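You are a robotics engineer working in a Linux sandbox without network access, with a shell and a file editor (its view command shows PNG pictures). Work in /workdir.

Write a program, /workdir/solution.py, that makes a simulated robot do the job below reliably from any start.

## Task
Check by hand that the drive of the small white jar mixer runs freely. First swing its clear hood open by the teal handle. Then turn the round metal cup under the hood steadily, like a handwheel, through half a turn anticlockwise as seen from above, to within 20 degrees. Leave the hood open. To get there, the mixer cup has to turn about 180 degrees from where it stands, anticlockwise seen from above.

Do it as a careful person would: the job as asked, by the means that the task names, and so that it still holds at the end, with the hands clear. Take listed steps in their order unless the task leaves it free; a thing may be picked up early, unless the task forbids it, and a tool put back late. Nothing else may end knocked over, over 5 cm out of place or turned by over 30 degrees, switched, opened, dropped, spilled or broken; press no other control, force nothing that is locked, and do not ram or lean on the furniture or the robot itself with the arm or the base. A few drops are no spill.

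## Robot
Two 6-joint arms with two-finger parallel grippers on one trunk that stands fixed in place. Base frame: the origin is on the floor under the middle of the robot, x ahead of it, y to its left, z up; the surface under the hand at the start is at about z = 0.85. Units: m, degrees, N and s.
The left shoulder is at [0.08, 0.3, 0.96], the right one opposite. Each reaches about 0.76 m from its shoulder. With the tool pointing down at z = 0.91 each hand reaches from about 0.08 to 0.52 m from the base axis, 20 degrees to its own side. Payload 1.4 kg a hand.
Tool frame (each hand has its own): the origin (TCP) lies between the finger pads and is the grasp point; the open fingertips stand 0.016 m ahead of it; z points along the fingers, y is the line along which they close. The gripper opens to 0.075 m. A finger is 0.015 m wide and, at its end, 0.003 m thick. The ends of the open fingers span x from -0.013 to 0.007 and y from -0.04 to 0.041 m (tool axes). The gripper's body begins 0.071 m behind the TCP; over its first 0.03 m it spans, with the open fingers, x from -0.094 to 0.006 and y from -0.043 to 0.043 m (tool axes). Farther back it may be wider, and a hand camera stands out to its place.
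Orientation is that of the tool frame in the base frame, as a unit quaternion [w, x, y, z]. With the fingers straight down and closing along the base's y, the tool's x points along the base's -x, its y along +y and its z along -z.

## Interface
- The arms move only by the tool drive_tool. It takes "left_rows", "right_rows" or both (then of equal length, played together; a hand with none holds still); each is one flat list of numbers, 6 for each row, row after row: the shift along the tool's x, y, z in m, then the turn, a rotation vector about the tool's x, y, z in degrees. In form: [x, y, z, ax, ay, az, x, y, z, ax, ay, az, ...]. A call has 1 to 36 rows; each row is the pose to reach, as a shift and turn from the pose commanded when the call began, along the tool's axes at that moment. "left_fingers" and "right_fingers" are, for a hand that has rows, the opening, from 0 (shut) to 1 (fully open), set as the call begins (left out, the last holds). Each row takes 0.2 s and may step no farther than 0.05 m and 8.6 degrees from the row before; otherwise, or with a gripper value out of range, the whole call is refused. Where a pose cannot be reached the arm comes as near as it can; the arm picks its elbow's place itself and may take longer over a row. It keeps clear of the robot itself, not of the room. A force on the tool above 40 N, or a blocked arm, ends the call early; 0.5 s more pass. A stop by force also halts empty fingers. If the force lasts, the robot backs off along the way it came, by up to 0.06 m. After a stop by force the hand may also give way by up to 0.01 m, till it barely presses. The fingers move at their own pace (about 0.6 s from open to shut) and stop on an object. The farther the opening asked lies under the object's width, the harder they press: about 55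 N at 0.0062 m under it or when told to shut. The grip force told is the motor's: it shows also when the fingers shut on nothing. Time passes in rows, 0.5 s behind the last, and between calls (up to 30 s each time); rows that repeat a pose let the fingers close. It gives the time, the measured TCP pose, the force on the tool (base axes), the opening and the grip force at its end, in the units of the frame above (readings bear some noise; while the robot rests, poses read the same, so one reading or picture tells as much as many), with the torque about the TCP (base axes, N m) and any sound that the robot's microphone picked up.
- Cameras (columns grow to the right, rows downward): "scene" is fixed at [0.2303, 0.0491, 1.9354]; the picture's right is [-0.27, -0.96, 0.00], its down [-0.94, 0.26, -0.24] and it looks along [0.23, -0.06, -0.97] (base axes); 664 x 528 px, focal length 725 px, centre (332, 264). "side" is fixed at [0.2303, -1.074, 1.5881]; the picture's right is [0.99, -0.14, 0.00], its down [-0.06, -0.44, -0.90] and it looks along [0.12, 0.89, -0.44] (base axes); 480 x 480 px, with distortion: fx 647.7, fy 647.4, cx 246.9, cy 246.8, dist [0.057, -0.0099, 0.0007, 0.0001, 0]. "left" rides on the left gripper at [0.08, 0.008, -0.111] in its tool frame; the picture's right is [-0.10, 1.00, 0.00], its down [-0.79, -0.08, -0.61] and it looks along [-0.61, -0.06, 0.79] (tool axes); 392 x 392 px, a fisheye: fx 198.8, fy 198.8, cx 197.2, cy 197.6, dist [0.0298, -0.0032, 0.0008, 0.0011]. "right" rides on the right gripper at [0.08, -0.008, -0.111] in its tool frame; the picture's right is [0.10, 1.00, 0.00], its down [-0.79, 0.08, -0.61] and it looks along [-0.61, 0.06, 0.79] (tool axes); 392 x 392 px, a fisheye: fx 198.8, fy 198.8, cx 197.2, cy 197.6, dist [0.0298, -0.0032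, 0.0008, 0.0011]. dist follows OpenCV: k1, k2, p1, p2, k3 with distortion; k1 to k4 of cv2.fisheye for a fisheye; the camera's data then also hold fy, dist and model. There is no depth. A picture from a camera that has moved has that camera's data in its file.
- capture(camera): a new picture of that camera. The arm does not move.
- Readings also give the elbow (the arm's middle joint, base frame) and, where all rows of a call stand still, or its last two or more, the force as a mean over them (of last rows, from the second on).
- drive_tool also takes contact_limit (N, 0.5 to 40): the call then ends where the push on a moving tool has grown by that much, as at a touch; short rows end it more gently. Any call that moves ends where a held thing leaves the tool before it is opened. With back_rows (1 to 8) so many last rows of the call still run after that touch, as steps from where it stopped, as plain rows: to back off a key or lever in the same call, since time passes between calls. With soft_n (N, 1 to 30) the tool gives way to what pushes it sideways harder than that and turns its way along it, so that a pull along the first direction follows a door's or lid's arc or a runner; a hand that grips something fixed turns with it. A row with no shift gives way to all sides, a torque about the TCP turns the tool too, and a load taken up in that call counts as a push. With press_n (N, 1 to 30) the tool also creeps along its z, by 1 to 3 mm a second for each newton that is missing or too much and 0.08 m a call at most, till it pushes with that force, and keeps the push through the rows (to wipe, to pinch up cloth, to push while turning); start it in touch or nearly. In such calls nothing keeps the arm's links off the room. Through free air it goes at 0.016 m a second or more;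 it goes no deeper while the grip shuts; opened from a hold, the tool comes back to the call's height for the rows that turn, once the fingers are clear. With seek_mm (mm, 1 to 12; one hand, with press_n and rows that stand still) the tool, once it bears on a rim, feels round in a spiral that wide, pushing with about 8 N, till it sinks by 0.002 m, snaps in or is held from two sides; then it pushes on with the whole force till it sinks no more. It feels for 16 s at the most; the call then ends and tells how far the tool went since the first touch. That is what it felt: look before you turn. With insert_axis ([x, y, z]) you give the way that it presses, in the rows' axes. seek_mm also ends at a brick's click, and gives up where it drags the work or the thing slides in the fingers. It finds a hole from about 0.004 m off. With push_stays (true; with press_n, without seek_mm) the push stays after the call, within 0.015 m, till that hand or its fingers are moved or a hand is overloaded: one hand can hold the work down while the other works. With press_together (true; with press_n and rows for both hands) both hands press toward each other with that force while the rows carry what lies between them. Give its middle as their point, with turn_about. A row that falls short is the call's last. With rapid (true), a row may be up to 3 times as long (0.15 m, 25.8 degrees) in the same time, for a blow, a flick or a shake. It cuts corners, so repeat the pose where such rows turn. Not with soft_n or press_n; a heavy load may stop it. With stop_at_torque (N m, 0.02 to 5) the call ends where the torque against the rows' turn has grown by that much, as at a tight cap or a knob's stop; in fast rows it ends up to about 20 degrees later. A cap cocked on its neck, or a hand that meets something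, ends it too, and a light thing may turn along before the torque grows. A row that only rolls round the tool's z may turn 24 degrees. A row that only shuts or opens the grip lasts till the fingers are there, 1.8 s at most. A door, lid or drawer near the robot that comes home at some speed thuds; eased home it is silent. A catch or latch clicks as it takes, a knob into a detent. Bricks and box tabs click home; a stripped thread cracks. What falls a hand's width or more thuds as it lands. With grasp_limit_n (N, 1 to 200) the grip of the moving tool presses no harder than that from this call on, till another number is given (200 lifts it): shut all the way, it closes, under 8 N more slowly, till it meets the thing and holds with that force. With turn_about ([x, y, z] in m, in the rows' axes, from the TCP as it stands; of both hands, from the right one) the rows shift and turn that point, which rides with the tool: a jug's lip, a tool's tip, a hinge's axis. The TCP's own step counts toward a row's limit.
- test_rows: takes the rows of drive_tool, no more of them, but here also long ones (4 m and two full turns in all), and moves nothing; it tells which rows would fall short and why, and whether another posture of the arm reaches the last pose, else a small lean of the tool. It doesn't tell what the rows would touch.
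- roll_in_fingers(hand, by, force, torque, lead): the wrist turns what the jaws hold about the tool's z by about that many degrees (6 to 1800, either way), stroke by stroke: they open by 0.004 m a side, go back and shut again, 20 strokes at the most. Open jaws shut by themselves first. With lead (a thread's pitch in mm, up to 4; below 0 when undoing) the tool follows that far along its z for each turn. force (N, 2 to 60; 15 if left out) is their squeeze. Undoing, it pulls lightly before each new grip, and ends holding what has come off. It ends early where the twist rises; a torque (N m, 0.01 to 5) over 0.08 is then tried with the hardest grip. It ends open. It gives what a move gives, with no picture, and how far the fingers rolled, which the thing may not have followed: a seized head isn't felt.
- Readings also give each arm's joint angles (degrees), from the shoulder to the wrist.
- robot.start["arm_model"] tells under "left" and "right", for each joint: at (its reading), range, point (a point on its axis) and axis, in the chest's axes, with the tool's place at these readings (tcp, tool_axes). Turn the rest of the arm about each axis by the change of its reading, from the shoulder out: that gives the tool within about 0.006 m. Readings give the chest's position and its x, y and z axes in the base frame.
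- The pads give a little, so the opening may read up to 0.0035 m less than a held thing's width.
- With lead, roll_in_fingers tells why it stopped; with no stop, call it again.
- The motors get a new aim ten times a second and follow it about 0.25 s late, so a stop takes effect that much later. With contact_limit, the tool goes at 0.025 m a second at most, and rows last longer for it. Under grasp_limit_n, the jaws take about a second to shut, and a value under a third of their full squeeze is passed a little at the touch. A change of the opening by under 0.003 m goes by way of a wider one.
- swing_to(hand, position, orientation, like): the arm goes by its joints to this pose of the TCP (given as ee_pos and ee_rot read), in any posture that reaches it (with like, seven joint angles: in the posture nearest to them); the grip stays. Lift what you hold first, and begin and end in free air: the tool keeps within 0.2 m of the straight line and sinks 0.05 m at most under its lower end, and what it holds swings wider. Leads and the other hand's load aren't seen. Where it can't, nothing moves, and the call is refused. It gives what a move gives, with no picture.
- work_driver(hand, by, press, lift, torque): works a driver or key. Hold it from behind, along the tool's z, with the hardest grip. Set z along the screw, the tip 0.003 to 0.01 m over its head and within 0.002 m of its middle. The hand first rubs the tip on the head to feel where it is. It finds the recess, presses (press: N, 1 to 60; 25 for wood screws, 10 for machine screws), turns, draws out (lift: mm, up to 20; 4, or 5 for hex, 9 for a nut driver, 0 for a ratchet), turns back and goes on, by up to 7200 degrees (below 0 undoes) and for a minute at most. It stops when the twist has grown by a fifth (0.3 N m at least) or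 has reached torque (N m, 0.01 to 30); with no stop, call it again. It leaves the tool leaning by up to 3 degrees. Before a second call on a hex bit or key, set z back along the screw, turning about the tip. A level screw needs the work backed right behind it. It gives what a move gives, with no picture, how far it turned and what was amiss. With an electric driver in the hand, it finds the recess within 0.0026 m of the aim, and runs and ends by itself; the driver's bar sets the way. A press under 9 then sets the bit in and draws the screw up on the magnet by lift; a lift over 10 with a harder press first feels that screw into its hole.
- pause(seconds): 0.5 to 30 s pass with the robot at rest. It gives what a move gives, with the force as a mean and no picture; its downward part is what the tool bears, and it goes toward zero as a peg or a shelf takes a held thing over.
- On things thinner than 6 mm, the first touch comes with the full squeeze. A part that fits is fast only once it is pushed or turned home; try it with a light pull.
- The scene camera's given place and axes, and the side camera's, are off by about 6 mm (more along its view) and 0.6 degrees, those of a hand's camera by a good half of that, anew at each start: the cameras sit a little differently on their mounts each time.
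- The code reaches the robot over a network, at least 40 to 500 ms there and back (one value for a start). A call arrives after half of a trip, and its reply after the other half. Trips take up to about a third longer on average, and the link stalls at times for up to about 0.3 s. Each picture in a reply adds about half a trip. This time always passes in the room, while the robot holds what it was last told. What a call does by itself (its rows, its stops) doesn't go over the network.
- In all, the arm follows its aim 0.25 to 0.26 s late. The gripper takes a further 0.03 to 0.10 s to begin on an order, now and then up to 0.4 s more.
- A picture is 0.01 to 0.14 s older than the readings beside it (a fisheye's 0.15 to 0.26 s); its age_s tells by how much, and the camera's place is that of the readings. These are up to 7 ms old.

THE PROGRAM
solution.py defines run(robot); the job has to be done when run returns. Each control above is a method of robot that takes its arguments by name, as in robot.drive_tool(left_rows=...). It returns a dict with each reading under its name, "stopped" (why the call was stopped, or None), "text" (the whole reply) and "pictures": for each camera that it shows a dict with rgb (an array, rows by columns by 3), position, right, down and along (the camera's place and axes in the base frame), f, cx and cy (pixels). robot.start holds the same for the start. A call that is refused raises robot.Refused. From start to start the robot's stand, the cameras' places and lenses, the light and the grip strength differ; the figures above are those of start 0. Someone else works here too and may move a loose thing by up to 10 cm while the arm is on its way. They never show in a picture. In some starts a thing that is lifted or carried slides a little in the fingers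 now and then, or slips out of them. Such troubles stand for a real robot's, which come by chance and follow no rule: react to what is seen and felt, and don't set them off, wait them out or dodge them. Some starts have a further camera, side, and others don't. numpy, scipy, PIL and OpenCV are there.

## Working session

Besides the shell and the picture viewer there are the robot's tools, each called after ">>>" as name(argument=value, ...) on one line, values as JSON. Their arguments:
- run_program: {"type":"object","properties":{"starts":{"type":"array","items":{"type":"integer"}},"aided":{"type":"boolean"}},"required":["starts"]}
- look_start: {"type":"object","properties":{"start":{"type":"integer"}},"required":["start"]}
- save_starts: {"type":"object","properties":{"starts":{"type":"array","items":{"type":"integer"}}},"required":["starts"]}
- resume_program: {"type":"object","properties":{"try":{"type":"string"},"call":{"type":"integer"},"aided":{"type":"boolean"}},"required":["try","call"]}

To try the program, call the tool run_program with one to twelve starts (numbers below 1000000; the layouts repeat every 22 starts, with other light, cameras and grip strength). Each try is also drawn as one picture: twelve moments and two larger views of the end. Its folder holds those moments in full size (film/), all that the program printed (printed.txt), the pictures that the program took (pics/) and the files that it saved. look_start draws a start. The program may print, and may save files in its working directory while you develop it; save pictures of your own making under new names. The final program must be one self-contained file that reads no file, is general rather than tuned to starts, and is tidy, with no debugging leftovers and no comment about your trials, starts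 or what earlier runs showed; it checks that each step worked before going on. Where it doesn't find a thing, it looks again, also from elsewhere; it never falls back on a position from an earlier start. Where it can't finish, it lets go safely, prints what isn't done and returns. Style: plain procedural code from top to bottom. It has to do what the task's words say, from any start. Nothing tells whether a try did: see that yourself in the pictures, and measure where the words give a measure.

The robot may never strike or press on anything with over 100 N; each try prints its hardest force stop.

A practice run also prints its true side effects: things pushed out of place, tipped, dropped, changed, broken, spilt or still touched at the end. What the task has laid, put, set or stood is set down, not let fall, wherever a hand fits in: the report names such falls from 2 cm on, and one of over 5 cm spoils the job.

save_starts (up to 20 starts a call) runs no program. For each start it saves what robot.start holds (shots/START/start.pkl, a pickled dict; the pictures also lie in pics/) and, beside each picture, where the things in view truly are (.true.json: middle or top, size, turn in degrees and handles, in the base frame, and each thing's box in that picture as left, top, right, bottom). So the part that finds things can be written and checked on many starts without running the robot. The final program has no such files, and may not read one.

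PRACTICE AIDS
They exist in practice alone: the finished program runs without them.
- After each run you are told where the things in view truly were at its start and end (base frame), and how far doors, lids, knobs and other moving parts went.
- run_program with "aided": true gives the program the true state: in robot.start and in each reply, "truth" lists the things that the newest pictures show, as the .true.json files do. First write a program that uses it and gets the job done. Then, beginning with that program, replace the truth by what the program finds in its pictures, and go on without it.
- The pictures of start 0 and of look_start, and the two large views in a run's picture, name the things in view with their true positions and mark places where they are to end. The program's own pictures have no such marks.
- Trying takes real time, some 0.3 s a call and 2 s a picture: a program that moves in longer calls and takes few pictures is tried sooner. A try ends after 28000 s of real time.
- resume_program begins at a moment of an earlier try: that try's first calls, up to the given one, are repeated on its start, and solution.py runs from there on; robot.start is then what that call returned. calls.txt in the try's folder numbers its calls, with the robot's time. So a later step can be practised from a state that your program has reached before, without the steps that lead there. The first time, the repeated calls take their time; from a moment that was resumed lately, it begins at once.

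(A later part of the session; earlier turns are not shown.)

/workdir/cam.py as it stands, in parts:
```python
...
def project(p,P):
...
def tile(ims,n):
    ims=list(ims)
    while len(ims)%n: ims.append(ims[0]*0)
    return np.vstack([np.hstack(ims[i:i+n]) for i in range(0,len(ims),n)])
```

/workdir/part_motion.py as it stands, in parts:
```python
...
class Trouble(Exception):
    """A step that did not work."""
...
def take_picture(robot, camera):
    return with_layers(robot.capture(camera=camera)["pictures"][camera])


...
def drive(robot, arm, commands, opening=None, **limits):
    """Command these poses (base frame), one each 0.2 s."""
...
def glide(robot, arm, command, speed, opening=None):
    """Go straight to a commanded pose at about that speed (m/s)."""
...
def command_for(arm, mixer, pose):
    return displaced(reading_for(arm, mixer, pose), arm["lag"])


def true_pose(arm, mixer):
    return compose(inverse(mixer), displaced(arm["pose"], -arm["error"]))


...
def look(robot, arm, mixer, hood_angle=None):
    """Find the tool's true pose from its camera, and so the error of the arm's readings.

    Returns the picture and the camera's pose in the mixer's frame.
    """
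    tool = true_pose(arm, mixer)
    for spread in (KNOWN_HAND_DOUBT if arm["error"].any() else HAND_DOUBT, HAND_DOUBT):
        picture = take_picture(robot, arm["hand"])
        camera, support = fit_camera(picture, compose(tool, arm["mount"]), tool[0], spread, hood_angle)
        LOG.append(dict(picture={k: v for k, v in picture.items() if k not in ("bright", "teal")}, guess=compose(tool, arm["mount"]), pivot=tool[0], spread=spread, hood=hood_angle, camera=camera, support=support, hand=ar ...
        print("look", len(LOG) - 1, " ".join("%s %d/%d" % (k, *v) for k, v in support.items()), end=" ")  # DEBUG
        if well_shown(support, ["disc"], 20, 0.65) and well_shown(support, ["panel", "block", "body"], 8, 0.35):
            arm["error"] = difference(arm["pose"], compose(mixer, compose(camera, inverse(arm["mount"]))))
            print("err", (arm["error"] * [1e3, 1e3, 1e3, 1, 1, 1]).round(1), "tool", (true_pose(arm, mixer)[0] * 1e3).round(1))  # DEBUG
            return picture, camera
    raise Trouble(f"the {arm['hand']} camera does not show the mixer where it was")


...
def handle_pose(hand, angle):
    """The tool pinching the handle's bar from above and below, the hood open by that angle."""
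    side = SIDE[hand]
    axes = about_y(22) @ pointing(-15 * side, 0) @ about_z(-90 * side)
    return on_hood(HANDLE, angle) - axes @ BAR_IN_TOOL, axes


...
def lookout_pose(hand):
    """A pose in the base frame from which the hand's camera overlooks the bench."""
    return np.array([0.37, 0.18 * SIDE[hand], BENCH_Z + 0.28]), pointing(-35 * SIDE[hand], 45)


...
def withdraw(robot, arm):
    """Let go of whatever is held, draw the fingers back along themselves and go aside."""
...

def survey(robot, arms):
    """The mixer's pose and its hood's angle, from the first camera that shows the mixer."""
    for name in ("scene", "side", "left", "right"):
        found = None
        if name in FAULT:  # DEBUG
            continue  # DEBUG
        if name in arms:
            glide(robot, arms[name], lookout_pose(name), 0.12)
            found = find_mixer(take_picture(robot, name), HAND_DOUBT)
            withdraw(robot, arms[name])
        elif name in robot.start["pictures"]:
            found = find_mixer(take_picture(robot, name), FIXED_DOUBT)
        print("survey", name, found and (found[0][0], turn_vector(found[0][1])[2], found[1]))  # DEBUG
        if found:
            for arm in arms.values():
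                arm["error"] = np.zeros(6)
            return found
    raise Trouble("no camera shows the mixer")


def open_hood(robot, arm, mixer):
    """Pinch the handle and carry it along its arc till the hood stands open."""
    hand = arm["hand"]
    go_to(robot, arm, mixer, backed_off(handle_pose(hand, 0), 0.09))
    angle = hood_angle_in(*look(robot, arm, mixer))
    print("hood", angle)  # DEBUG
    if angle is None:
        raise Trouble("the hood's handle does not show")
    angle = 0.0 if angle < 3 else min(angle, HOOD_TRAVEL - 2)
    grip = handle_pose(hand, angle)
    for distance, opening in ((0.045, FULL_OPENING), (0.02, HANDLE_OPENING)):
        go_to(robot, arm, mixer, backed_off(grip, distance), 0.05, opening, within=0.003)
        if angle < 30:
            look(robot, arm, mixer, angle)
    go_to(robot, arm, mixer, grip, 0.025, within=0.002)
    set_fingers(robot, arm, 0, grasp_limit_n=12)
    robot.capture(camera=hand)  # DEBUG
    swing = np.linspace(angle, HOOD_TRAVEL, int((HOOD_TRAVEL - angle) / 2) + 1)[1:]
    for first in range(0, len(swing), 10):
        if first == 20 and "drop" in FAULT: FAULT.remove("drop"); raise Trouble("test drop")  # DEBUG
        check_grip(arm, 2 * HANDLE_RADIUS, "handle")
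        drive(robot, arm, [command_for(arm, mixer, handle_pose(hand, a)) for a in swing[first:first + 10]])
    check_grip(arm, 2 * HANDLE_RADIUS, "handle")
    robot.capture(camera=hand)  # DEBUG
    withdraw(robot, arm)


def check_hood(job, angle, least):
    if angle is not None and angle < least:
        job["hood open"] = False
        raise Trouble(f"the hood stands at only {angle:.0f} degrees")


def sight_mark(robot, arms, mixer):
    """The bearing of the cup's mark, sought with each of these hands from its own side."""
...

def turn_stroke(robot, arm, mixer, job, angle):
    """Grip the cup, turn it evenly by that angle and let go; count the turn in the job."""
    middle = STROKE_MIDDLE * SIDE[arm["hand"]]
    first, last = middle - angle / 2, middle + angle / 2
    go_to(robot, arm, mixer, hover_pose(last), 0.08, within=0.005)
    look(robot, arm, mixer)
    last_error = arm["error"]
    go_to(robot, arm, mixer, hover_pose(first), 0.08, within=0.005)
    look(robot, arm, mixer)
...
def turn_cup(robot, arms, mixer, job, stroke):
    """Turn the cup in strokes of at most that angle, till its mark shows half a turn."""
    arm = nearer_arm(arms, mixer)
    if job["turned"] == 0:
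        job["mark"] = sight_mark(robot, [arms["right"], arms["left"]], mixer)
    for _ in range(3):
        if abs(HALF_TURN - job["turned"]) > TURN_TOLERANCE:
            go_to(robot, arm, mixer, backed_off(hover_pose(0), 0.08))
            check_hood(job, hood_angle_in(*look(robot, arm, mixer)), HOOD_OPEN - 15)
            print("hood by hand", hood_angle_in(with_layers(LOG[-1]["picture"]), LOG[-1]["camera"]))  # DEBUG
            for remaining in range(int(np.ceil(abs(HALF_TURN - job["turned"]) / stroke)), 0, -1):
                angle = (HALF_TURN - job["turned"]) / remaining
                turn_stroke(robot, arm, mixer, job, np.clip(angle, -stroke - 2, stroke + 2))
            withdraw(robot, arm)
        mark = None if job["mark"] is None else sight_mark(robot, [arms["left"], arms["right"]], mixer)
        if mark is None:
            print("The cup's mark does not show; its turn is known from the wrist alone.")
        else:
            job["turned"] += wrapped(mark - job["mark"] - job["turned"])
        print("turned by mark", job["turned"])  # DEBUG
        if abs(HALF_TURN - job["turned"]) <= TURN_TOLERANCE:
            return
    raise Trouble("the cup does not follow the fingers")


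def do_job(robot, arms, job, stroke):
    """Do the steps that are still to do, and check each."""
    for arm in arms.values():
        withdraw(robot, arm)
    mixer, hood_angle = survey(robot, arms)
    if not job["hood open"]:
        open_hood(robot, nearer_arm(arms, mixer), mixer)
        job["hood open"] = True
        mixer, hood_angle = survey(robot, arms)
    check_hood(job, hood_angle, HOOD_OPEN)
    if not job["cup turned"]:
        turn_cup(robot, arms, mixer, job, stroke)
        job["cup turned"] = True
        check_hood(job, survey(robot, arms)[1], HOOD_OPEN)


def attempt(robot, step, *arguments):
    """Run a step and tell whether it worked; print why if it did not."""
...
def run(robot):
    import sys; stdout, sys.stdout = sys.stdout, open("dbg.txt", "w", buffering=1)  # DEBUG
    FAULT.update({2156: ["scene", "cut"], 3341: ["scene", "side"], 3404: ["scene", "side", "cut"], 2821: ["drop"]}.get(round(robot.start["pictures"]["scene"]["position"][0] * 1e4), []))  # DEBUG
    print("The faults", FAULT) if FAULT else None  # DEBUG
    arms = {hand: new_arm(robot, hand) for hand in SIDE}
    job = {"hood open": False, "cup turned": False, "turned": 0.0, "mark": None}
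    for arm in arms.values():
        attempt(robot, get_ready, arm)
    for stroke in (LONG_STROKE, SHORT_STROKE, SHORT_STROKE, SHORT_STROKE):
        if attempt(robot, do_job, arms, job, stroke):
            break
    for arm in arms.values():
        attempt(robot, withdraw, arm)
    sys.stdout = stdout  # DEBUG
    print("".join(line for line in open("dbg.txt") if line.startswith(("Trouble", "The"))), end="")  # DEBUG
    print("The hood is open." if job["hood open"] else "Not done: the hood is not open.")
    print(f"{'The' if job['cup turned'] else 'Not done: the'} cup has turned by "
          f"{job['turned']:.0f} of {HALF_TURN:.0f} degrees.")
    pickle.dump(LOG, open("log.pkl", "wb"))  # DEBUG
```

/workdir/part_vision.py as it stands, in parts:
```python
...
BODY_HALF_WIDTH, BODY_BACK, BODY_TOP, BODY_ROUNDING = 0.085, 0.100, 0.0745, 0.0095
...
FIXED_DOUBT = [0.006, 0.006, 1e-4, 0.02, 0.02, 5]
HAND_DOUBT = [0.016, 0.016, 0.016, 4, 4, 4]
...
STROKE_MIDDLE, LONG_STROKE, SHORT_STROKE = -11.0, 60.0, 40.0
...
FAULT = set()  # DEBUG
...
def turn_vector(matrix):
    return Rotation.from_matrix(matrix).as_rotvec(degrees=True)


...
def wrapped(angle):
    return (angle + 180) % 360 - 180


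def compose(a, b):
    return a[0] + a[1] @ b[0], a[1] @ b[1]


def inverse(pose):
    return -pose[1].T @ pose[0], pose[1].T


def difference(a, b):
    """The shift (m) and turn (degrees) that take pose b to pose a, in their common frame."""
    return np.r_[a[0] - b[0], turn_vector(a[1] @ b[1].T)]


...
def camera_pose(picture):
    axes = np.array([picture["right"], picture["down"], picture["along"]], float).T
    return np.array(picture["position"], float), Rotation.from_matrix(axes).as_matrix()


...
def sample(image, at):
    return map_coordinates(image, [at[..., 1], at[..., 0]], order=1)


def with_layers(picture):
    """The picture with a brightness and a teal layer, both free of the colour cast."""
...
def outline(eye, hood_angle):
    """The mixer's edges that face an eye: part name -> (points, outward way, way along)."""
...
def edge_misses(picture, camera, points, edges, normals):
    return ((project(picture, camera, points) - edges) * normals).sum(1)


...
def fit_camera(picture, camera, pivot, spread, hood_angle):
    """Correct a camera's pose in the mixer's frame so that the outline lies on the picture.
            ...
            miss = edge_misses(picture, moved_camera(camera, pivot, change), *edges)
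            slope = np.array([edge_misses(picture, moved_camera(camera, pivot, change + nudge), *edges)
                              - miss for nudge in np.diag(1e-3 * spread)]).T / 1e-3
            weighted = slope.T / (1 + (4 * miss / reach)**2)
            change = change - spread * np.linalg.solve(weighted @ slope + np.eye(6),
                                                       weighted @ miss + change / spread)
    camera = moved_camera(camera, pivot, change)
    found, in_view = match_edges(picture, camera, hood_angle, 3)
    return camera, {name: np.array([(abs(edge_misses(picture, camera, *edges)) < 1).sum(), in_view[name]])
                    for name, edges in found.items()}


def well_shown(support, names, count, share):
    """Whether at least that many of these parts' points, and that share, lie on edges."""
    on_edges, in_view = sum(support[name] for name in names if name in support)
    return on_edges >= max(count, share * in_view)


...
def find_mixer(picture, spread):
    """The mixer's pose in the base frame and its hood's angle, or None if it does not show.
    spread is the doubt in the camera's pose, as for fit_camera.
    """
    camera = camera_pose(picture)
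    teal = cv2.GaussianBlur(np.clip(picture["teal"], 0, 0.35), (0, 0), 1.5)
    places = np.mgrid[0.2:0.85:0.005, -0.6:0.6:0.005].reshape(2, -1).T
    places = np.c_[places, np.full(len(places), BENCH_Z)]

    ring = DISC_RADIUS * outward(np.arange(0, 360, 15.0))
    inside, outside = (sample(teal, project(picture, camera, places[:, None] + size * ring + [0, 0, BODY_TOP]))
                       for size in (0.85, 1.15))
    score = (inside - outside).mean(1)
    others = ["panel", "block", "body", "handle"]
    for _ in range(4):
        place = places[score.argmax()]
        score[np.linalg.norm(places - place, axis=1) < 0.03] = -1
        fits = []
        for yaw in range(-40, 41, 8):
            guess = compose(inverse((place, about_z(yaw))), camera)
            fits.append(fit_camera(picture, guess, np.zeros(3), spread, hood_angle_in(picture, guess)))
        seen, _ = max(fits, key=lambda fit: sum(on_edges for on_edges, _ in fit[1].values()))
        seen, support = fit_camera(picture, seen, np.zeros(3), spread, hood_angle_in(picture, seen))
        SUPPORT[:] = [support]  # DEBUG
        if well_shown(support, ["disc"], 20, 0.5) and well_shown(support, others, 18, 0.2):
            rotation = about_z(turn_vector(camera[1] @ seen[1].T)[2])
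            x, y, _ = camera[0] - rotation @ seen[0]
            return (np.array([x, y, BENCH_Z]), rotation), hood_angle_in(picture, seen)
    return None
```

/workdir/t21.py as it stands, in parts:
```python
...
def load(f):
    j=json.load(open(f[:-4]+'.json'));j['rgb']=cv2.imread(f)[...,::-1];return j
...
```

```bash
cd /workdir; grep survey runs/006_start23/dbg.txt; cat > t22.py <<'E'
import sys,cv2,numpy as np,solution as S
from t21 import load
from cam import tile
ims=[]
for f in sys.argv[1:]:
    p=S.with_layers(load(f));fits=[]
    f0=S.fit_camera
    def f1(*a):
        r=f0(*a);fits.append((r,a[4]));return r
    S.fit_camera=f1
    r=S.find_mixer(p,S.FIXED_DOUBT);S.fit_camera=f0
    for (cam,sup),h in fits[:12]: print(h,round(S.turn_vector(S.camera_pose(p)[1]@cam[1].T)[2],1),' '.join('%s %d/%d'%(k,*v) for k,v in sup.items()))
    (cam,sup),h=fits[11]
    Z=4;c=S.project(p,cam,np.array([0.02,0,.08])).astype(int)-110
    for layer in (p['rgb'][...,::-1],np.dstack([np.clip(p['teal']*500,0,255).astype(np.uint8)]*3)):
        im=cv2.resize(np.ascontiguousarray(layer[c[1]:c[1]+220,c[0]:c[0]+220]),None,fx=Z,fy=Z,interpolation=cv2.INTER_CUBIC)
        for n,(pts,_,_) in S.outline(cam[0],h).items():
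            for u in S.project(p,cam,pts): cv2.circle(im,tuple(np.round((u-c+.5)*Z-.5).astype(int).tolist()),1,(0,0,255),-1)
        ims.append(im)
cv2.imwrite('v/show.png',tile(ims,2))
E
python t22.py runs/006_start23/pics/035_scene.png
```

```text
survey scene (array([ 0.5432, -0.0432,  0.85  ]), np.float64(-0.15474691073811725), -1.5)
survey scene (array([ 0.5429, -0.0432,  0.85  ]), np.float64(-0.0046313915799528526), 80.5)
survey scene (array([ 0.5426, -0.0432,  0.85  ]), np.float64(-0.0973773131193574), 81.0)
survey scene (array([ 0.5427, -0.0432,  0.85  ]), np.float64(-0.09970015008851632), 81.0)
9.5 -40.7 disc 6/27 panel 0/44 block 0/0 body 0/11 cup 0/5 handle 4/36
9.5 -30.5 disc 5/26 panel 0/42 block 0/0 body 0/9 cup 0/5 handle 4/36
8.5 -24.5 disc 7/26 panel 0/0 block 0/0 body 0/9 cup 0/4 handle 4/36
None -16.0 disc 6/27 panel 0/0 block 0/0 body 0/7 cup 0/4
None -8.0 disc 6/26 panel 0/0 block 0/0 body 0/6 cup 0/4
None -0.0 disc 6/26 panel 0/0 block 0/0 body 0/5 cup 0/4
None 8.0 disc 6/26 panel 0/0 block 0/0 body 0/4 cup 0/4
None 16.0 disc 6/26 panel 0/0 block 0/0 body 0/3 cup 0/4
None 24.0 disc 6/26 panel 0/0 block 0/0 body 0/1 cup 0/4
None 32.0 disc 6/27 panel 0/0 block 0/0 body 0/0 cup 0/4
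None 40.0 disc 6/26 panel 0/0 block 0/0 body 0/0 cup 0/4
8.0 -23.4 disc 7/27 panel 0/0 block 0/0 body 0/8 cup 0/4 handle 4/36Traceback (most recent call last):
  File "/workdir/t22.py", line 16, in <module>
    im=cv2.resize(np.ascontiguousarray(layer[c[1]:c[1]+220,c[0]:c[0]+220]),None,fx=Z,fy=Z,interpolation=cv2.INTER_CUBIC)
cv2.error: OpenCV(4.12.0) /io/opencv/modules/imgproc/src/resize.cpp:4208: error: (-215:Assertion failed) !ssize.empty() in function 'resize'
```

View /workdir/v/show.png

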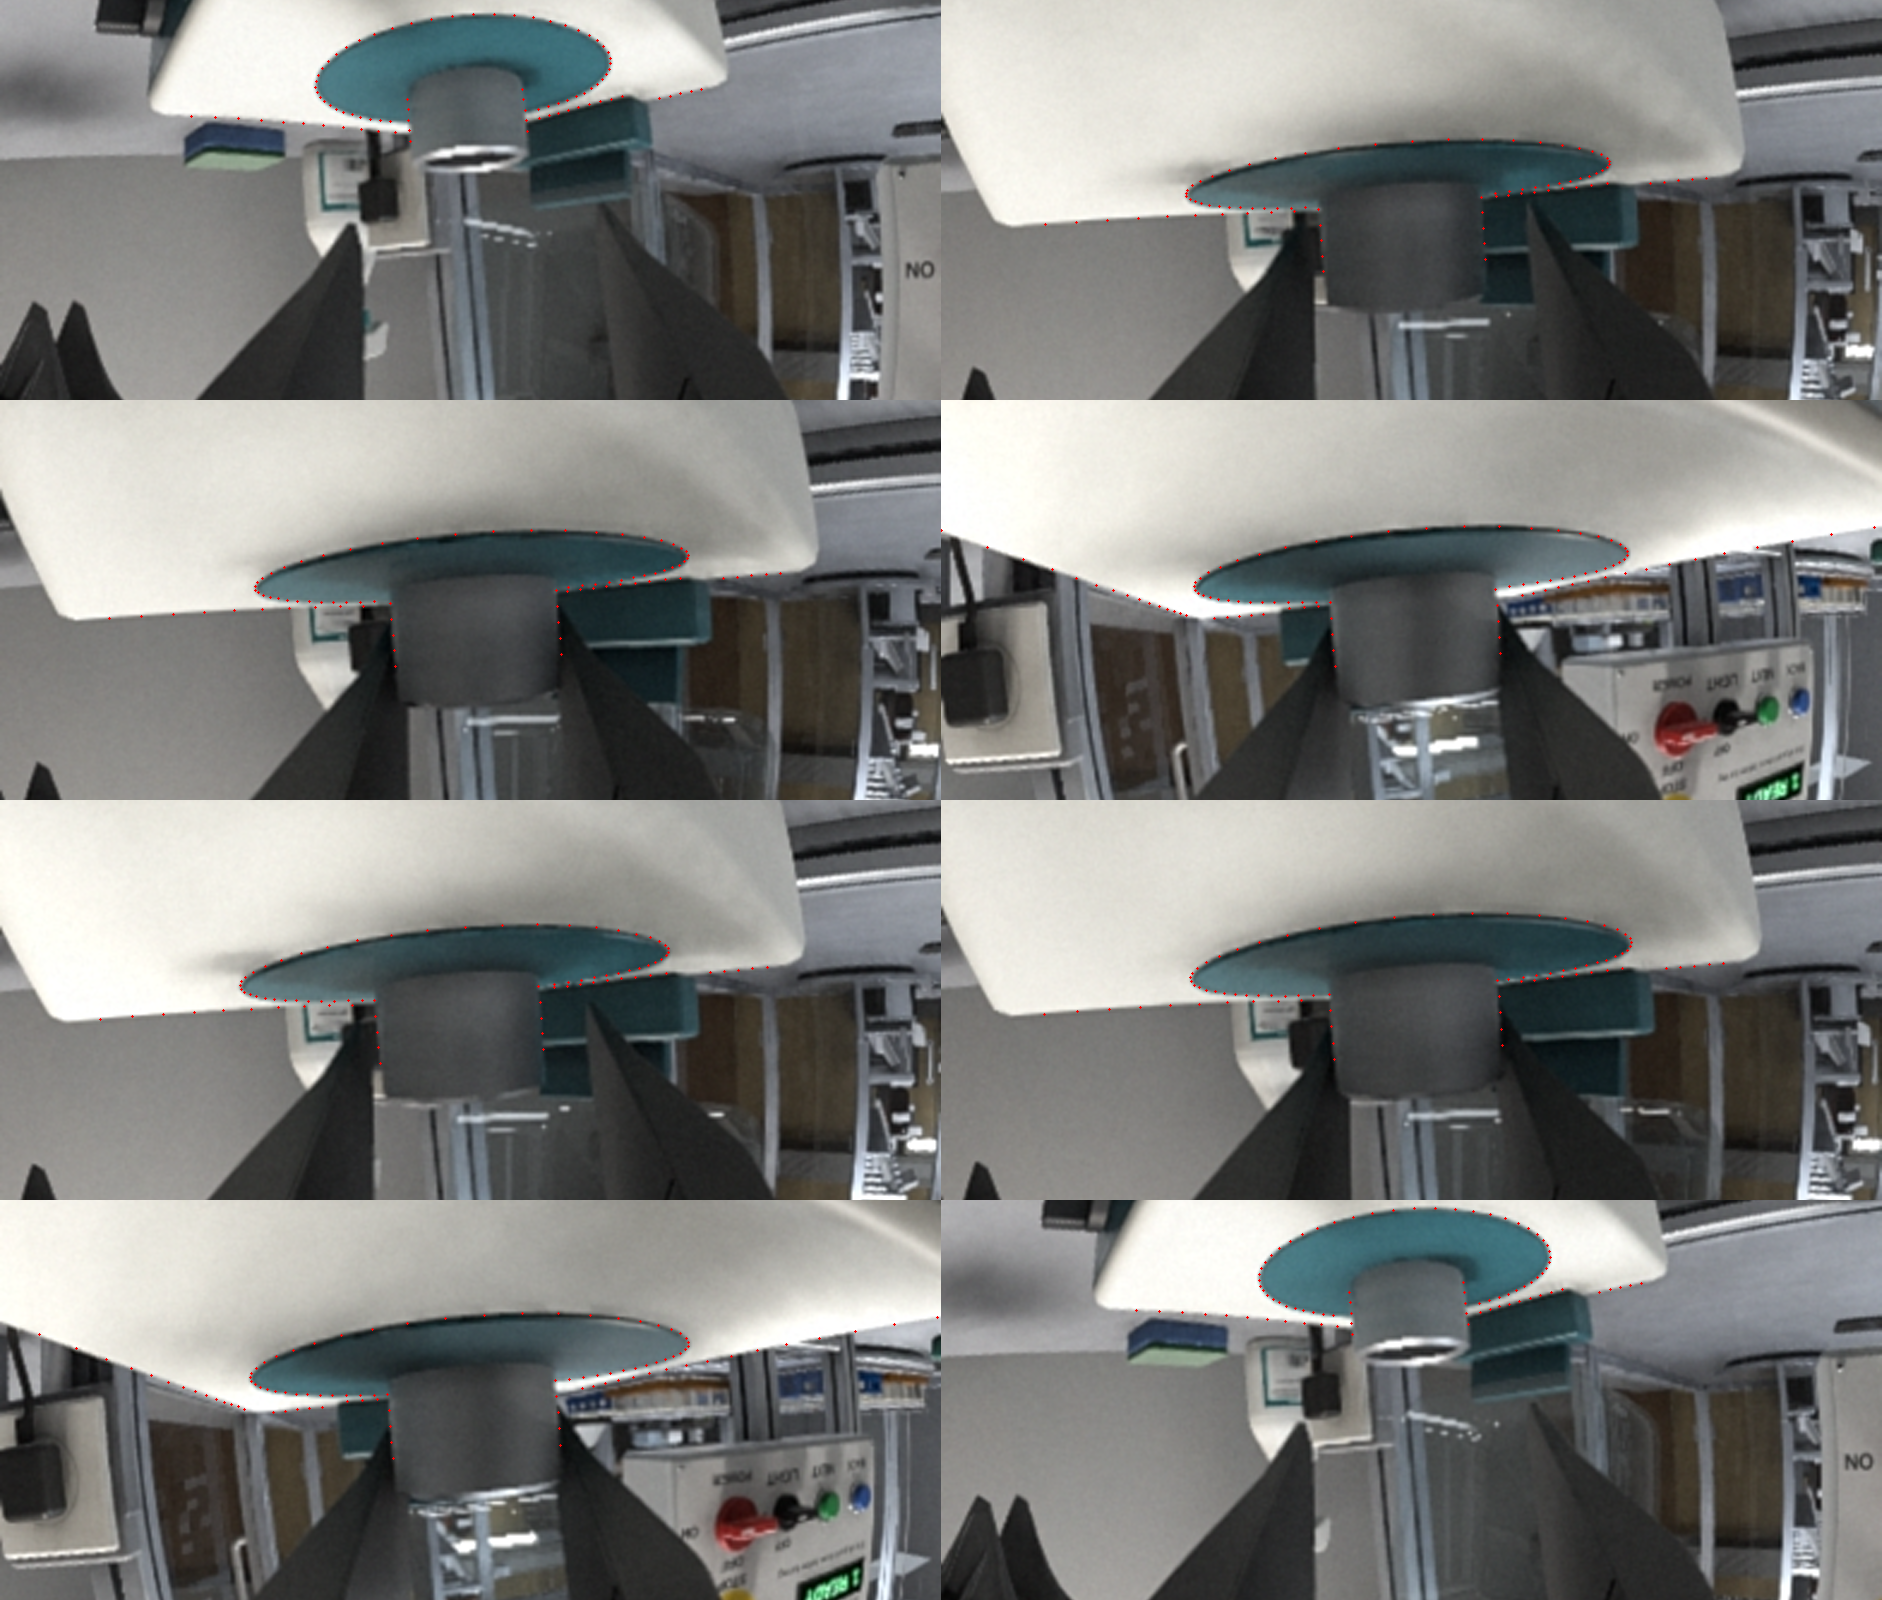

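```bash
cd /workdir; python - <<'E'
s=open('part_vision.py').read()
s=s.replace("    score = (inside - outside).mean(1)\n","    score = np.sort(inside - outside, 1)[:, 3:16].mean(1)\n")
s=s.replace('well_shown(support, ["disc"], 20, 0.5) and well_shown(support, others, 18, 0.2)','well_shown(support, ["disc"], 20, 0.35) and well_shown(support, others, 18, 0.3)')
open('part_vision.py','w').write(s)
E
cat part_vision.py part_motion.py > solution.py
python t21.py 'shots/*/pics/000_scene.png' 'runs/00[567]*/pics/*_scene.png' 'runs/007*/pics/*_left.png' 'runs/007*/pics/*_right.png' > o1.txt; python t21.py 'shots/*/pics/000_side.png' 'runs/007*/pics/*_side.png' > o2.txt
python - <<'E'
import re
for f in ('o1.txt','o2.txt'):
    items=[x.strip() for l in open(f) for x in l.split('|') if '/' in x]
    none=[x.split()[0] for x in items if x.split()[1]=='None']
    ok=[x.split() for x in items if x.split()[1]!='None']
    print(f,len(items),'none',none)
    print(' odd',[' '.join(x) for x in ok if abs(float(x[1]))>26 or abs(float(x[2]))>26 or abs(float(x[3]))>2.5 or x[4]=='None' or 3<float(x[4])<76])
    print(' min disc',sorted(round(eval(x[5][1:]),2) for x in ok)[:4],'min others',sorted(round(eval(x[6][1:]),2) for x in ok)[:4],'open',sorted(float(x[4]) for x in ok if x[4]!='None' and float(x[4])>60))
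E
```

```text
o1.txt 83 none []
 odd ['35/000_scene 0.0 -2.0 0.9 15.5 d45/60 o64/68', '00712/029_scene -3.0 -12.0 0.5 38.5 d59/60 o57/90']
 min disc [0.52, 0.53, 0.53, 0.57] min others [0.44, 0.44, 0.45, 0.49] open [78.0, 78.5, 78.5, 78.5, 78.5, 78.5, 79.0, 79.0, 79.0, 79.0, 79.0, 79.0, 79.5, 79.5, 79.5, 79.5, 79.5, 79.5, 80.0, 81.0, 81.0, 81.0, 81.0, 81.0]
o2.txt 48 none ['0/000_side', '10/000_side', '13/000_side', '16/000_side', '17/000_side', '20/000_side', '22/000_side', '26/000_side', '29/000_side', '3/000_side', '36/000_side', '38/000_side', '0073/000_side', '0073/008_side', '0073/039_side', '0073/093_side', '0073/171_side']
 odd ['11/000_side -5.0 -18.0 2.6 -0.5 d27/51 o31/48', '12/000_side -3.0 5.0 0.6 56.0 d25/50 o26/68', '14/000_side -2.0 -2.0 -5.4 -1.5 d28/51 o25/47', '18/000_side -0.0 -2.0 -6.1 -2.5 d41/44 o25/50', '23/000_side -0.0 -5.0 -9.2 -3.0 d29/32 o21/52', '30/000_side 6.0 2.0 17.6 3.0 d34/36 o19/53', '32/000_side -6.0 -0.0 -2.8 -1.0 d44/50 o40/52', '37/000_side 3.0 7.0 -3.2 -1.5 d51/51 o35/55', '4/000_side -1.0 -4.0 2.8 -1.5 d51/51 o39/50', '5/000_side -4.0 5.0 -6.3 -2.0 d40/42 o22/52', '00712/000_side -3.0 5.0 0.6 56.0 d25/50 o26/68']
 min disc [0.41, 0.45, 0.5, 0.5] min others [0.33, 0.36, 0.38, 0.38] open [78.5]
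```

```bash
cd /workdir; python - <<'E'
s=open('part_motion.py').read()
a=s.index('def survey(');b=s.index('def open_hood(')
s=s[:a]+'''def survey(robot, arms, cameras):
    """The mixer's pose and its hood's angle, from the first of these cameras that shows it."""
    for name in cameras:
        if name in FAULT:  # DEBUG
            continue  # DEBUG
        if name in arms:
            glide(robot, arms[name], lookout_pose(name), 0.12)
            found = find_mixer(take_picture(robot, name), HAND_DOUBT)
            withdraw(robot, arms[name])
        else:
            found = find_mixer(take_picture(robot, name), FIXED_DOUBT)
        print("survey", name, found and (found[0][0], turn_vector(found[0][1])[2], found[1]))  # DEBUG
        if found:
            for arm in arms.values():
                arm["error"] = np.zeros(6)
            return found
    raise Trouble("no camera shows the mixer")


'''+s[b:]
s=s.replace("def do_job(robot, arms, job, stroke):","def do_job(robot, arms, job, cameras, stroke):").replace("survey(robot, arms)","survey(robot, arms, cameras)")
s=s.replace('''    for stroke in (LONG_STROKE, SHORT_STROKE, SHORT_STROKE, SHORT_STROKE):
        if attempt(robot, do_job, arms, job, stroke):
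            break
''','''    cameras, stroke = ["scene", "left", "right"], LONG_STROKE
    for _ in range(5):
        if attempt(robot, do_job, arms, job, cameras, stroke):
            break
        cameras, stroke = cameras[1:] + cameras[:1], SHORT_STROKE
''')
s=s.replace('''line.startswith(("Trouble", "The"))''','''"Trouble" in line or line.startswith("The")''')
s=s.replace('''        drive(robot, arm, [command_for(arm, mixer, handle_pose(hand, a)) for a in swing[first:first + 10]])
''','''        poses = [handle_pose(hand, a) for a in swing[first:first + 10]]
        drive(robot, arm, [command_for(arm, mixer, pose) for pose in poses])
''')
s=s.replace('''    tool = true_pose(arm, mixer)
    for spread in''','''    tool = true_pose(arm, mixer)
    guess = compose(tool, arm["mount"])
    for spread in''').replace('fit_camera(picture, compose(tool, arm["mount"]), tool[0]','fit_camera(picture, guess, tool[0]')
s=s.replace('''        if well_shown(support, ["disc"], 20, 0.65) and well_shown(support, ["panel", "block", "body"], 8, 0.35):
            arm["error"] = difference(arm["pose"], compose(mixer, compose(camera, inverse(arm["mount"]))))
''','''        if (well_shown(support, ["disc"], 20, 0.65)
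                and well_shown(support, ["panel", "block", "body"], 8, 0.35)):
            tool = compose(camera, inverse(arm["mount"]))
            arm["error"] = difference(arm["pose"], compose(mixer, tool))
''')
s=s.replace('''        mark = None if job["mark"] is None else sight_mark(robot, [arms["left"], arms["right"]], mixer)
        if mark is None:
            print("The cup's mark does not show; its turn is known from the wrist alone.")
        else:
            job["turned"] += wrapped(mark - job["mark"] - job["turned"])
''','''        check_turn(robot, arms, mixer, job)
''')
s=s.replace('''def turn_stroke(''','''def check_turn(robot, arms, mixer, job):
    """Set the count of the cup's turn right by where its mark stands now."""
    mark = None
    if job["first mark"] is not None:
        mark = sight_mark(robot, [arms["left"], arms["right"]], mixer)
    if mark is None:
        print("The cup's mark does not show; its turn is known from the wrist alone.")
    else:
        job["turned"] += wrapped(mark - job["first mark"] - job["turned"])


def turn_stroke(''').replace('job["mark"] = sight','job["first mark"] = sight').replace('"mark": None}','"first mark": None}')
s=s.replace('''def check_hood(job, angle, least):
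''','''def check_hood(job, angle, least):
    """Put the hood back on the list if it is seen to stand open by less than that."""
''')
open('part_motion.py','w').write(s)
s=open('part_vision.py').read()
s=s.replace('''    inside, outside = (sample(teal, project(picture, camera, places[:, None] + size * ring + [0, 0, BODY_TOP]))
                       for size in (0.85, 1.15))
''','''    middles = places[:, None] + [0, 0, BODY_TOP]
    inside, outside = (sample(teal, project(picture, camera, middles + size * ring))
                       for size in (0.85, 1.15))
''')
s=s.replace('''    return camera, {name: np.array([(abs(edge_misses(picture, camera, *edges)) < 1).sum(), in_view[name]])
                    for name, edges in found.items()}
''','''    on_edges = {name: (abs(edge_misses(picture, camera, *found[name])) < 1).sum() for name in found}
    return camera, {name: np.array([on_edges[name], in_view[name]]) for name in found}
''')
open('part_vision.py','w').write(s)
E
cat part_vision.py part_motion.py > dev.py; grep -v "# DEBUG" dev.py > solution.py; python -c "import solution"; python -m pyflakes solution.py 2>&1 | head; awk 'length>105' solution.py; sed -n 1,50p solution.py; echo ...; sed -n '/^def find_mixer/,/^def fingertip_in/p;/^def nearer_arm/,$p' solution.py
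```

```text
python3.13: No module named pyflakes
"""Open the jar mixer's hood by its handle, then turn its cup half a turn anticlockwise.

A pose is a pair (position, rotation matrix). The mixer's frame has its origin on the bench
under the cup, x from the front panel to the hinge, y to the left and z up.
"""
import cv2
import numpy as np
from scipy.ndimage import map_coordinates
from scipy.optimize import least_squares
from scipy.spatial.transform import Rotation

BENCH_Z = 0.85

# The mixer's shape, in its own frame (m, degrees).
BODY_HALF_WIDTH, BODY_BACK, BODY_TOP, BODY_ROUNDING = 0.085, 0.100, 0.0745, 0.0095
PANEL_X, PANEL_HALF_WIDTH, PANEL_LOW, PANEL_HIGH = -0.1097, 0.0753, 0.011, 0.0666
BLOCK_X, BLOCK_HALF_WIDTH = 0.074, 0.039
DISC_RADIUS = 0.060
CUP_RADIUS = 0.0237
HINGE = np.array([0.082, 0.0, 0.105])
HANDLE = np.array([-0.089, 0.0, 0.135])
HANDLE_HALF_WIDTH, HANDLE_BEND, HANDLE_LEG, HANDLE_RADIUS = 0.025, 0.0125, 0.020, 0.0044
HOOD_TRAVEL = 80.0

# The hand, in the tool frame.
CAMERA_MOUNT = np.array([0.0806, 0.0074, -0.111])
FULL_OPENING = 0.075
FINGERS_DOWN = np.diag([-1.0, 1.0, -1.0])
SIDE = {"left": 1, "right": -1}
FINGERTIP = np.array([0.006, 0.039, 0.015])
MOST_LAG = np.array([0.015, 0.015, 0.015, 4, 4, 4])

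# The doubt in a camera's pose before a picture sets it right: shift (m) and turn (degrees).
FIXED_DOUBT = [0.006, 0.006, 1e-4, 0.02, 0.02, 5]
HAND_DOUBT = [0.016, 0.016, 0.016, 4, 4, 4]
KNOWN_HAND_DOUBT = [0.008, 0.008, 0.008, 2, 2, 2]

# The grips.
BAR_IN_TOOL = np.array([-0.004, 0.0, 0.004])
HANDLE_OPENING = 0.028
CUP_GRIP = np.array([-0.004, 0.0, 0.097])
CUP_HOVER = np.array([-0.052, 0.0, 0.140])
CUP_DIP = 33.0
CUP_OPENING = 0.068
STROKE_MIDDLE, LONG_STROKE, SHORT_STROKE = -11.0, 60.0, 40.0

# The aims (degrees).
HOOD_OPEN = 73.0
HALF_TURN, TURN_TOLERANCE = 180.0, 8.0

...
def find_mixer(picture, spread):
    """The mixer's pose in the base frame and its hood's angle, or None if it does not show.

    spread is the doubt in the camera's pose, as for fit_camera.
    """
    camera = camera_pose(picture)
    teal = cv2.GaussianBlur(np.clip(picture["teal"], 0, 0.35), (0, 0), 1.5)
    places = np.mgrid[0.2:0.85:0.005, -0.6:0.6:0.005].reshape(2, -1).T
    places = np.c_[places, np.full(len(places), BENCH_Z)]

    ring = DISC_RADIUS * outward(np.arange(0, 360, 15.0))
    middles = places[:, None] + [0, 0, BODY_TOP]
    inside, outside = (sample(teal, project(picture, camera, middles + size * ring))
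                       for size in (0.85, 1.15))
    score = np.sort(inside - outside, 1)[:, 3:16].mean(1)
    others = ["panel", "block", "body", "handle"]
    for _ in range(4):
        place = places[score.argmax()]
        score[np.linalg.norm(places - place, axis=1) < 0.03] = -1
        fits = []
        for yaw in range(-40, 41, 8):
            guess = compose(inverse((place, about_z(yaw))), camera)
            fits.append(fit_camera(picture, guess, np.zeros(3), spread, hood_angle_in(picture, guess)))
        seen, _ = max(fits, key=lambda fit: sum(on_edges for on_edges, _ in fit[1].values()))
        seen, support = fit_camera(picture, seen, np.zeros(3), spread, hood_angle_in(picture, seen))
        if well_shown(support, ["disc"], 20, 0.35) and well_shown(support, others, 18, 0.3):
            rotation = about_z(turn_vector(camera[1] @ seen[1].T)[2])
            x, y, _ = camera[0] - rotation @ seen[0]
            return (np.array([x, y, BENCH_Z]), rotation), hood_angle_in(picture, seen)
    return None


def fingertip_in(picture, near):
def nearer_arm(arms, mixer):
    return arms["left" if mixer[0][1] > 0 else "right"]


def get_ready(robot, arm):
    """Lift the hand aside, and find on the way just how its camera sits."""
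    mount = None
    for pose in (backed_off(arm["command"], 0.07), aside_pose(arm["hand"])):
        glide(robot, arm, pose, 0.12, FULL_OPENING)
        mount = mount or mount_by_fingertips(take_picture(robot, arm["hand"]), arm["mount"])
    arm["mount"] = mount or arm["mount"]


def withdraw(robot, arm):
    """Let go of whatever is held, draw the fingers back along themselves and go aside."""
    if arm["at_mixer"]:
        if arm["opening"] < CUP_OPENING - 0.003:
            set_fingers(robot, arm, arm["opening"] + 0.018)
        glide(robot, arm, backed_off(arm["command"], 0.04), 0.03)
        position, axes = backed_off(arm["command"], 0.04)
        arm["at_mixer"] = False
        glide(robot, arm, (position - [0.03, 0, 0], axes), 0.1)
    if np.linalg.norm(arm["command"][0] - aside_pose(arm["hand"])[0]) > 0.001:
        glide(robot, arm, aside_pose(arm["hand"]), 0.12, FULL_OPENING)


def survey(robot, arms, cameras):
    """The mixer's pose and its hood's angle, from the first of these cameras that shows it."""
    for name in cameras:
        if name in arms:
            glide(robot, arms[name], lookout_pose(name), 0.12)
            found = find_mixer(take_picture(robot, name), HAND_DOUBT)
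            withdraw(robot, arms[name])
        else:
            found = find_mixer(take_picture(robot, name), FIXED_DOUBT)
        if found:
            for arm in arms.values():
                arm["error"] = np.zeros(6)
            return found
    raise Trouble("no camera shows the mixer")


def open_hood(robot, arm, mixer):
    """Pinch the handle and carry it along its arc till the hood stands open."""
    hand = arm["hand"]
    go_to(robot, arm, mixer, backed_off(handle_pose(hand, 0), 0.09))
    angle = hood_angle_in(*look(robot, arm, mixer))
    if angle is None:
        raise Trouble("the hood's handle does not show")
    angle = 0.0 if angle < 3 else min(angle, HOOD_TRAVEL - 2)
    grip = handle_pose(hand, angle)
    for distance, opening in ((0.045, FULL_OPENING), (0.02, HANDLE_OPENING)):
        go_to(robot, arm, mixer, backed_off(grip, distance), 0.05, opening, within=0.003)
        if angle < 30:
            look(robot, arm, mixer, angle)
    go_to(robot, arm, mixer, grip, 0.025, within=0.002)
    set_fingers(robot, arm, 0, grasp_limit_n=12)
    swing = np.linspace(angle, HOOD_TRAVEL, int((HOOD_TRAVEL - angle) / 2) + 1)[1:]
    for first in range(0, len(swing), 10):
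        check_grip(arm, 2 * HANDLE_RADIUS, "handle")
        poses = [handle_pose(hand, a) for a in swing[first:first + 10]]
        drive(robot, arm, [command_for(arm, mixer, pose) for pose in poses])
    check_grip(arm, 2 * HANDLE_RADIUS, "handle")
    withdraw(robot, arm)


def check_hood(job, angle, least):
    """Put the hood back on the list if it is seen to stand open by less than that."""
    if angle is not None and angle < least:
        job["hood open"] = False
        raise Trouble(f"the hood stands at only {angle:.0f} degrees")


def sight_mark(robot, arms, mixer):
    """The bearing of the cup's mark, sought with each of these hands from its own side."""
    for arm in arms:
        for bearing in (-45, -20):
            go_to(robot, arm, mixer, backed_off(hover_pose(bearing * SIDE[arm["hand"]]), 0.05))
            mark = mark_in(*look(robot, arm, mixer))
            if mark is not None:
                break
        withdraw(robot, arm)
        if mark is not None:
            return mark
    return None


def check_turn(robot, arms, mixer, job):
    """Set the count of the cup's turn right by where its mark stands now."""
    mark = None
    if job["first mark"] is not None:
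        mark = sight_mark(robot, [arms["left"], arms["right"]], mixer)
    if mark is None:
        print("The cup's mark does not show; its turn is known from the wrist alone.")
    else:
        job["turned"] += wrapped(mark - job["first mark"] - job["turned"])


def turn_stroke(robot, arm, mixer, job, angle):
    """Grip the cup, turn it evenly by that angle and let go; count the turn in the job."""
    middle = STROKE_MIDDLE * SIDE[arm["hand"]]
    first, last = middle - angle / 2, middle + angle / 2
    go_to(robot, arm, mixer, hover_pose(last), 0.08, within=0.005)
    look(robot, arm, mixer)
    last_error = arm["error"]
    go_to(robot, arm, mixer, hover_pose(first), 0.08, within=0.005)
    look(robot, arm, mixer)
    go_to(robot, arm, mixer, backed_off(cup_pose(first), 0.025), 0.04, CUP_OPENING, within=0.003)
    look(robot, arm, mixer)
    first_error = arm["error"]
    go_to(robot, arm, mixer, cup_pose(first), 0.025, within=0.002)
    set_fingers(robot, arm, 0, grasp_limit_n=30)
    check_grip(arm, 2 * CUP_RADIUS, "cup")
    before = true_pose(arm, mixer)
    commands = []
    for share in np.linspace(0, 1, int(abs(angle) / 3) + 2)[1:]:
        arm["error"] = first_error + share * (last_error - first_error)
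        commands.append(command_for(arm, mixer, cup_pose(first + share * angle)))
    try:
        drive(robot, arm, commands + commands[-1:])
    finally:
        job["turned"] += difference(true_pose(arm, mixer), before)[5]
    check_grip(arm, 2 * CUP_RADIUS, "cup")
    set_fingers(robot, arm, CUP_OPENING)
    go_to(robot, arm, mixer, backed_off(cup_pose(last), 0.02), 0.04)


def turn_cup(robot, arms, mixer, job, stroke):
    """Turn the cup in strokes of at most that angle, till its mark shows half a turn."""
    arm = nearer_arm(arms, mixer)
    if job["turned"] == 0:
        job["first mark"] = sight_mark(robot, [arms["right"], arms["left"]], mixer)
    for _ in range(3):
        if abs(HALF_TURN - job["turned"]) > TURN_TOLERANCE:
            go_to(robot, arm, mixer, backed_off(hover_pose(0), 0.08))
            check_hood(job, hood_angle_in(*look(robot, arm, mixer)), HOOD_OPEN - 15)
            for remaining in range(int(np.ceil(abs(HALF_TURN - job["turned"]) / stroke)), 0, -1):
                angle = (HALF_TURN - job["turned"]) / remaining
                turn_stroke(robot, arm, mixer, job, np.clip(angle, -stroke - 2, stroke + 2))
            withdraw(robot, arm)
        check_turn(robot, arms, mixer, job)
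        if abs(HALF_TURN - job["turned"]) <= TURN_TOLERANCE:
            return
    raise Trouble("the cup does not follow the fingers")


def do_job(robot, arms, job, cameras, stroke):
    """Do the steps that are still to do, and check each."""
    for arm in arms.values():
        withdraw(robot, arm)
    mixer, hood_angle = survey(robot, arms, cameras)
    if not job["hood open"]:
        open_hood(robot, nearer_arm(arms, mixer), mixer)
        job["hood open"] = True
        mixer, hood_angle = survey(robot, arms, cameras)
    check_hood(job, hood_angle, HOOD_OPEN)
    if not job["cup turned"]:
        turn_cup(robot, arms, mixer, job, stroke)
        job["cup turned"] = True
        check_hood(job, survey(robot, arms, cameras)[1], HOOD_OPEN)


def attempt(robot, step, *arguments):
    """Run a step and tell whether it worked; print why if it did not."""
    try:
        step(robot, *arguments)
        return True
    except (Trouble, robot.Refused) as trouble:
        print(f"Trouble: {trouble}.")
        return False


def run(robot):
    arms = {hand: new_arm(robot, hand) for hand in SIDE}
    job = {"hood open": False, "cup turned": False, "turned": 0.0, "first mark": None}
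    for arm in arms.values():
        attempt(robot, get_ready, arm)
    cameras, stroke = ["scene", "left", "right"], LONG_STROKE
    for _ in range(5):
        if attempt(robot, do_job, arms, job, cameras, stroke):
            break
        cameras, stroke = cameras[1:] + cameras[:1], SHORT_STROKE
    for arm in arms.values():
        attempt(robot, withdraw, arm)
    print("The hood is open." if job["hood open"] else "Not done: the hood is not open.")
    print(f"{'The' if job['cup turned'] else 'Not done: the'} cup has turned by "
          f"{job['turned']:.0f} of {HALF_TURN:.0f} degrees.")
```

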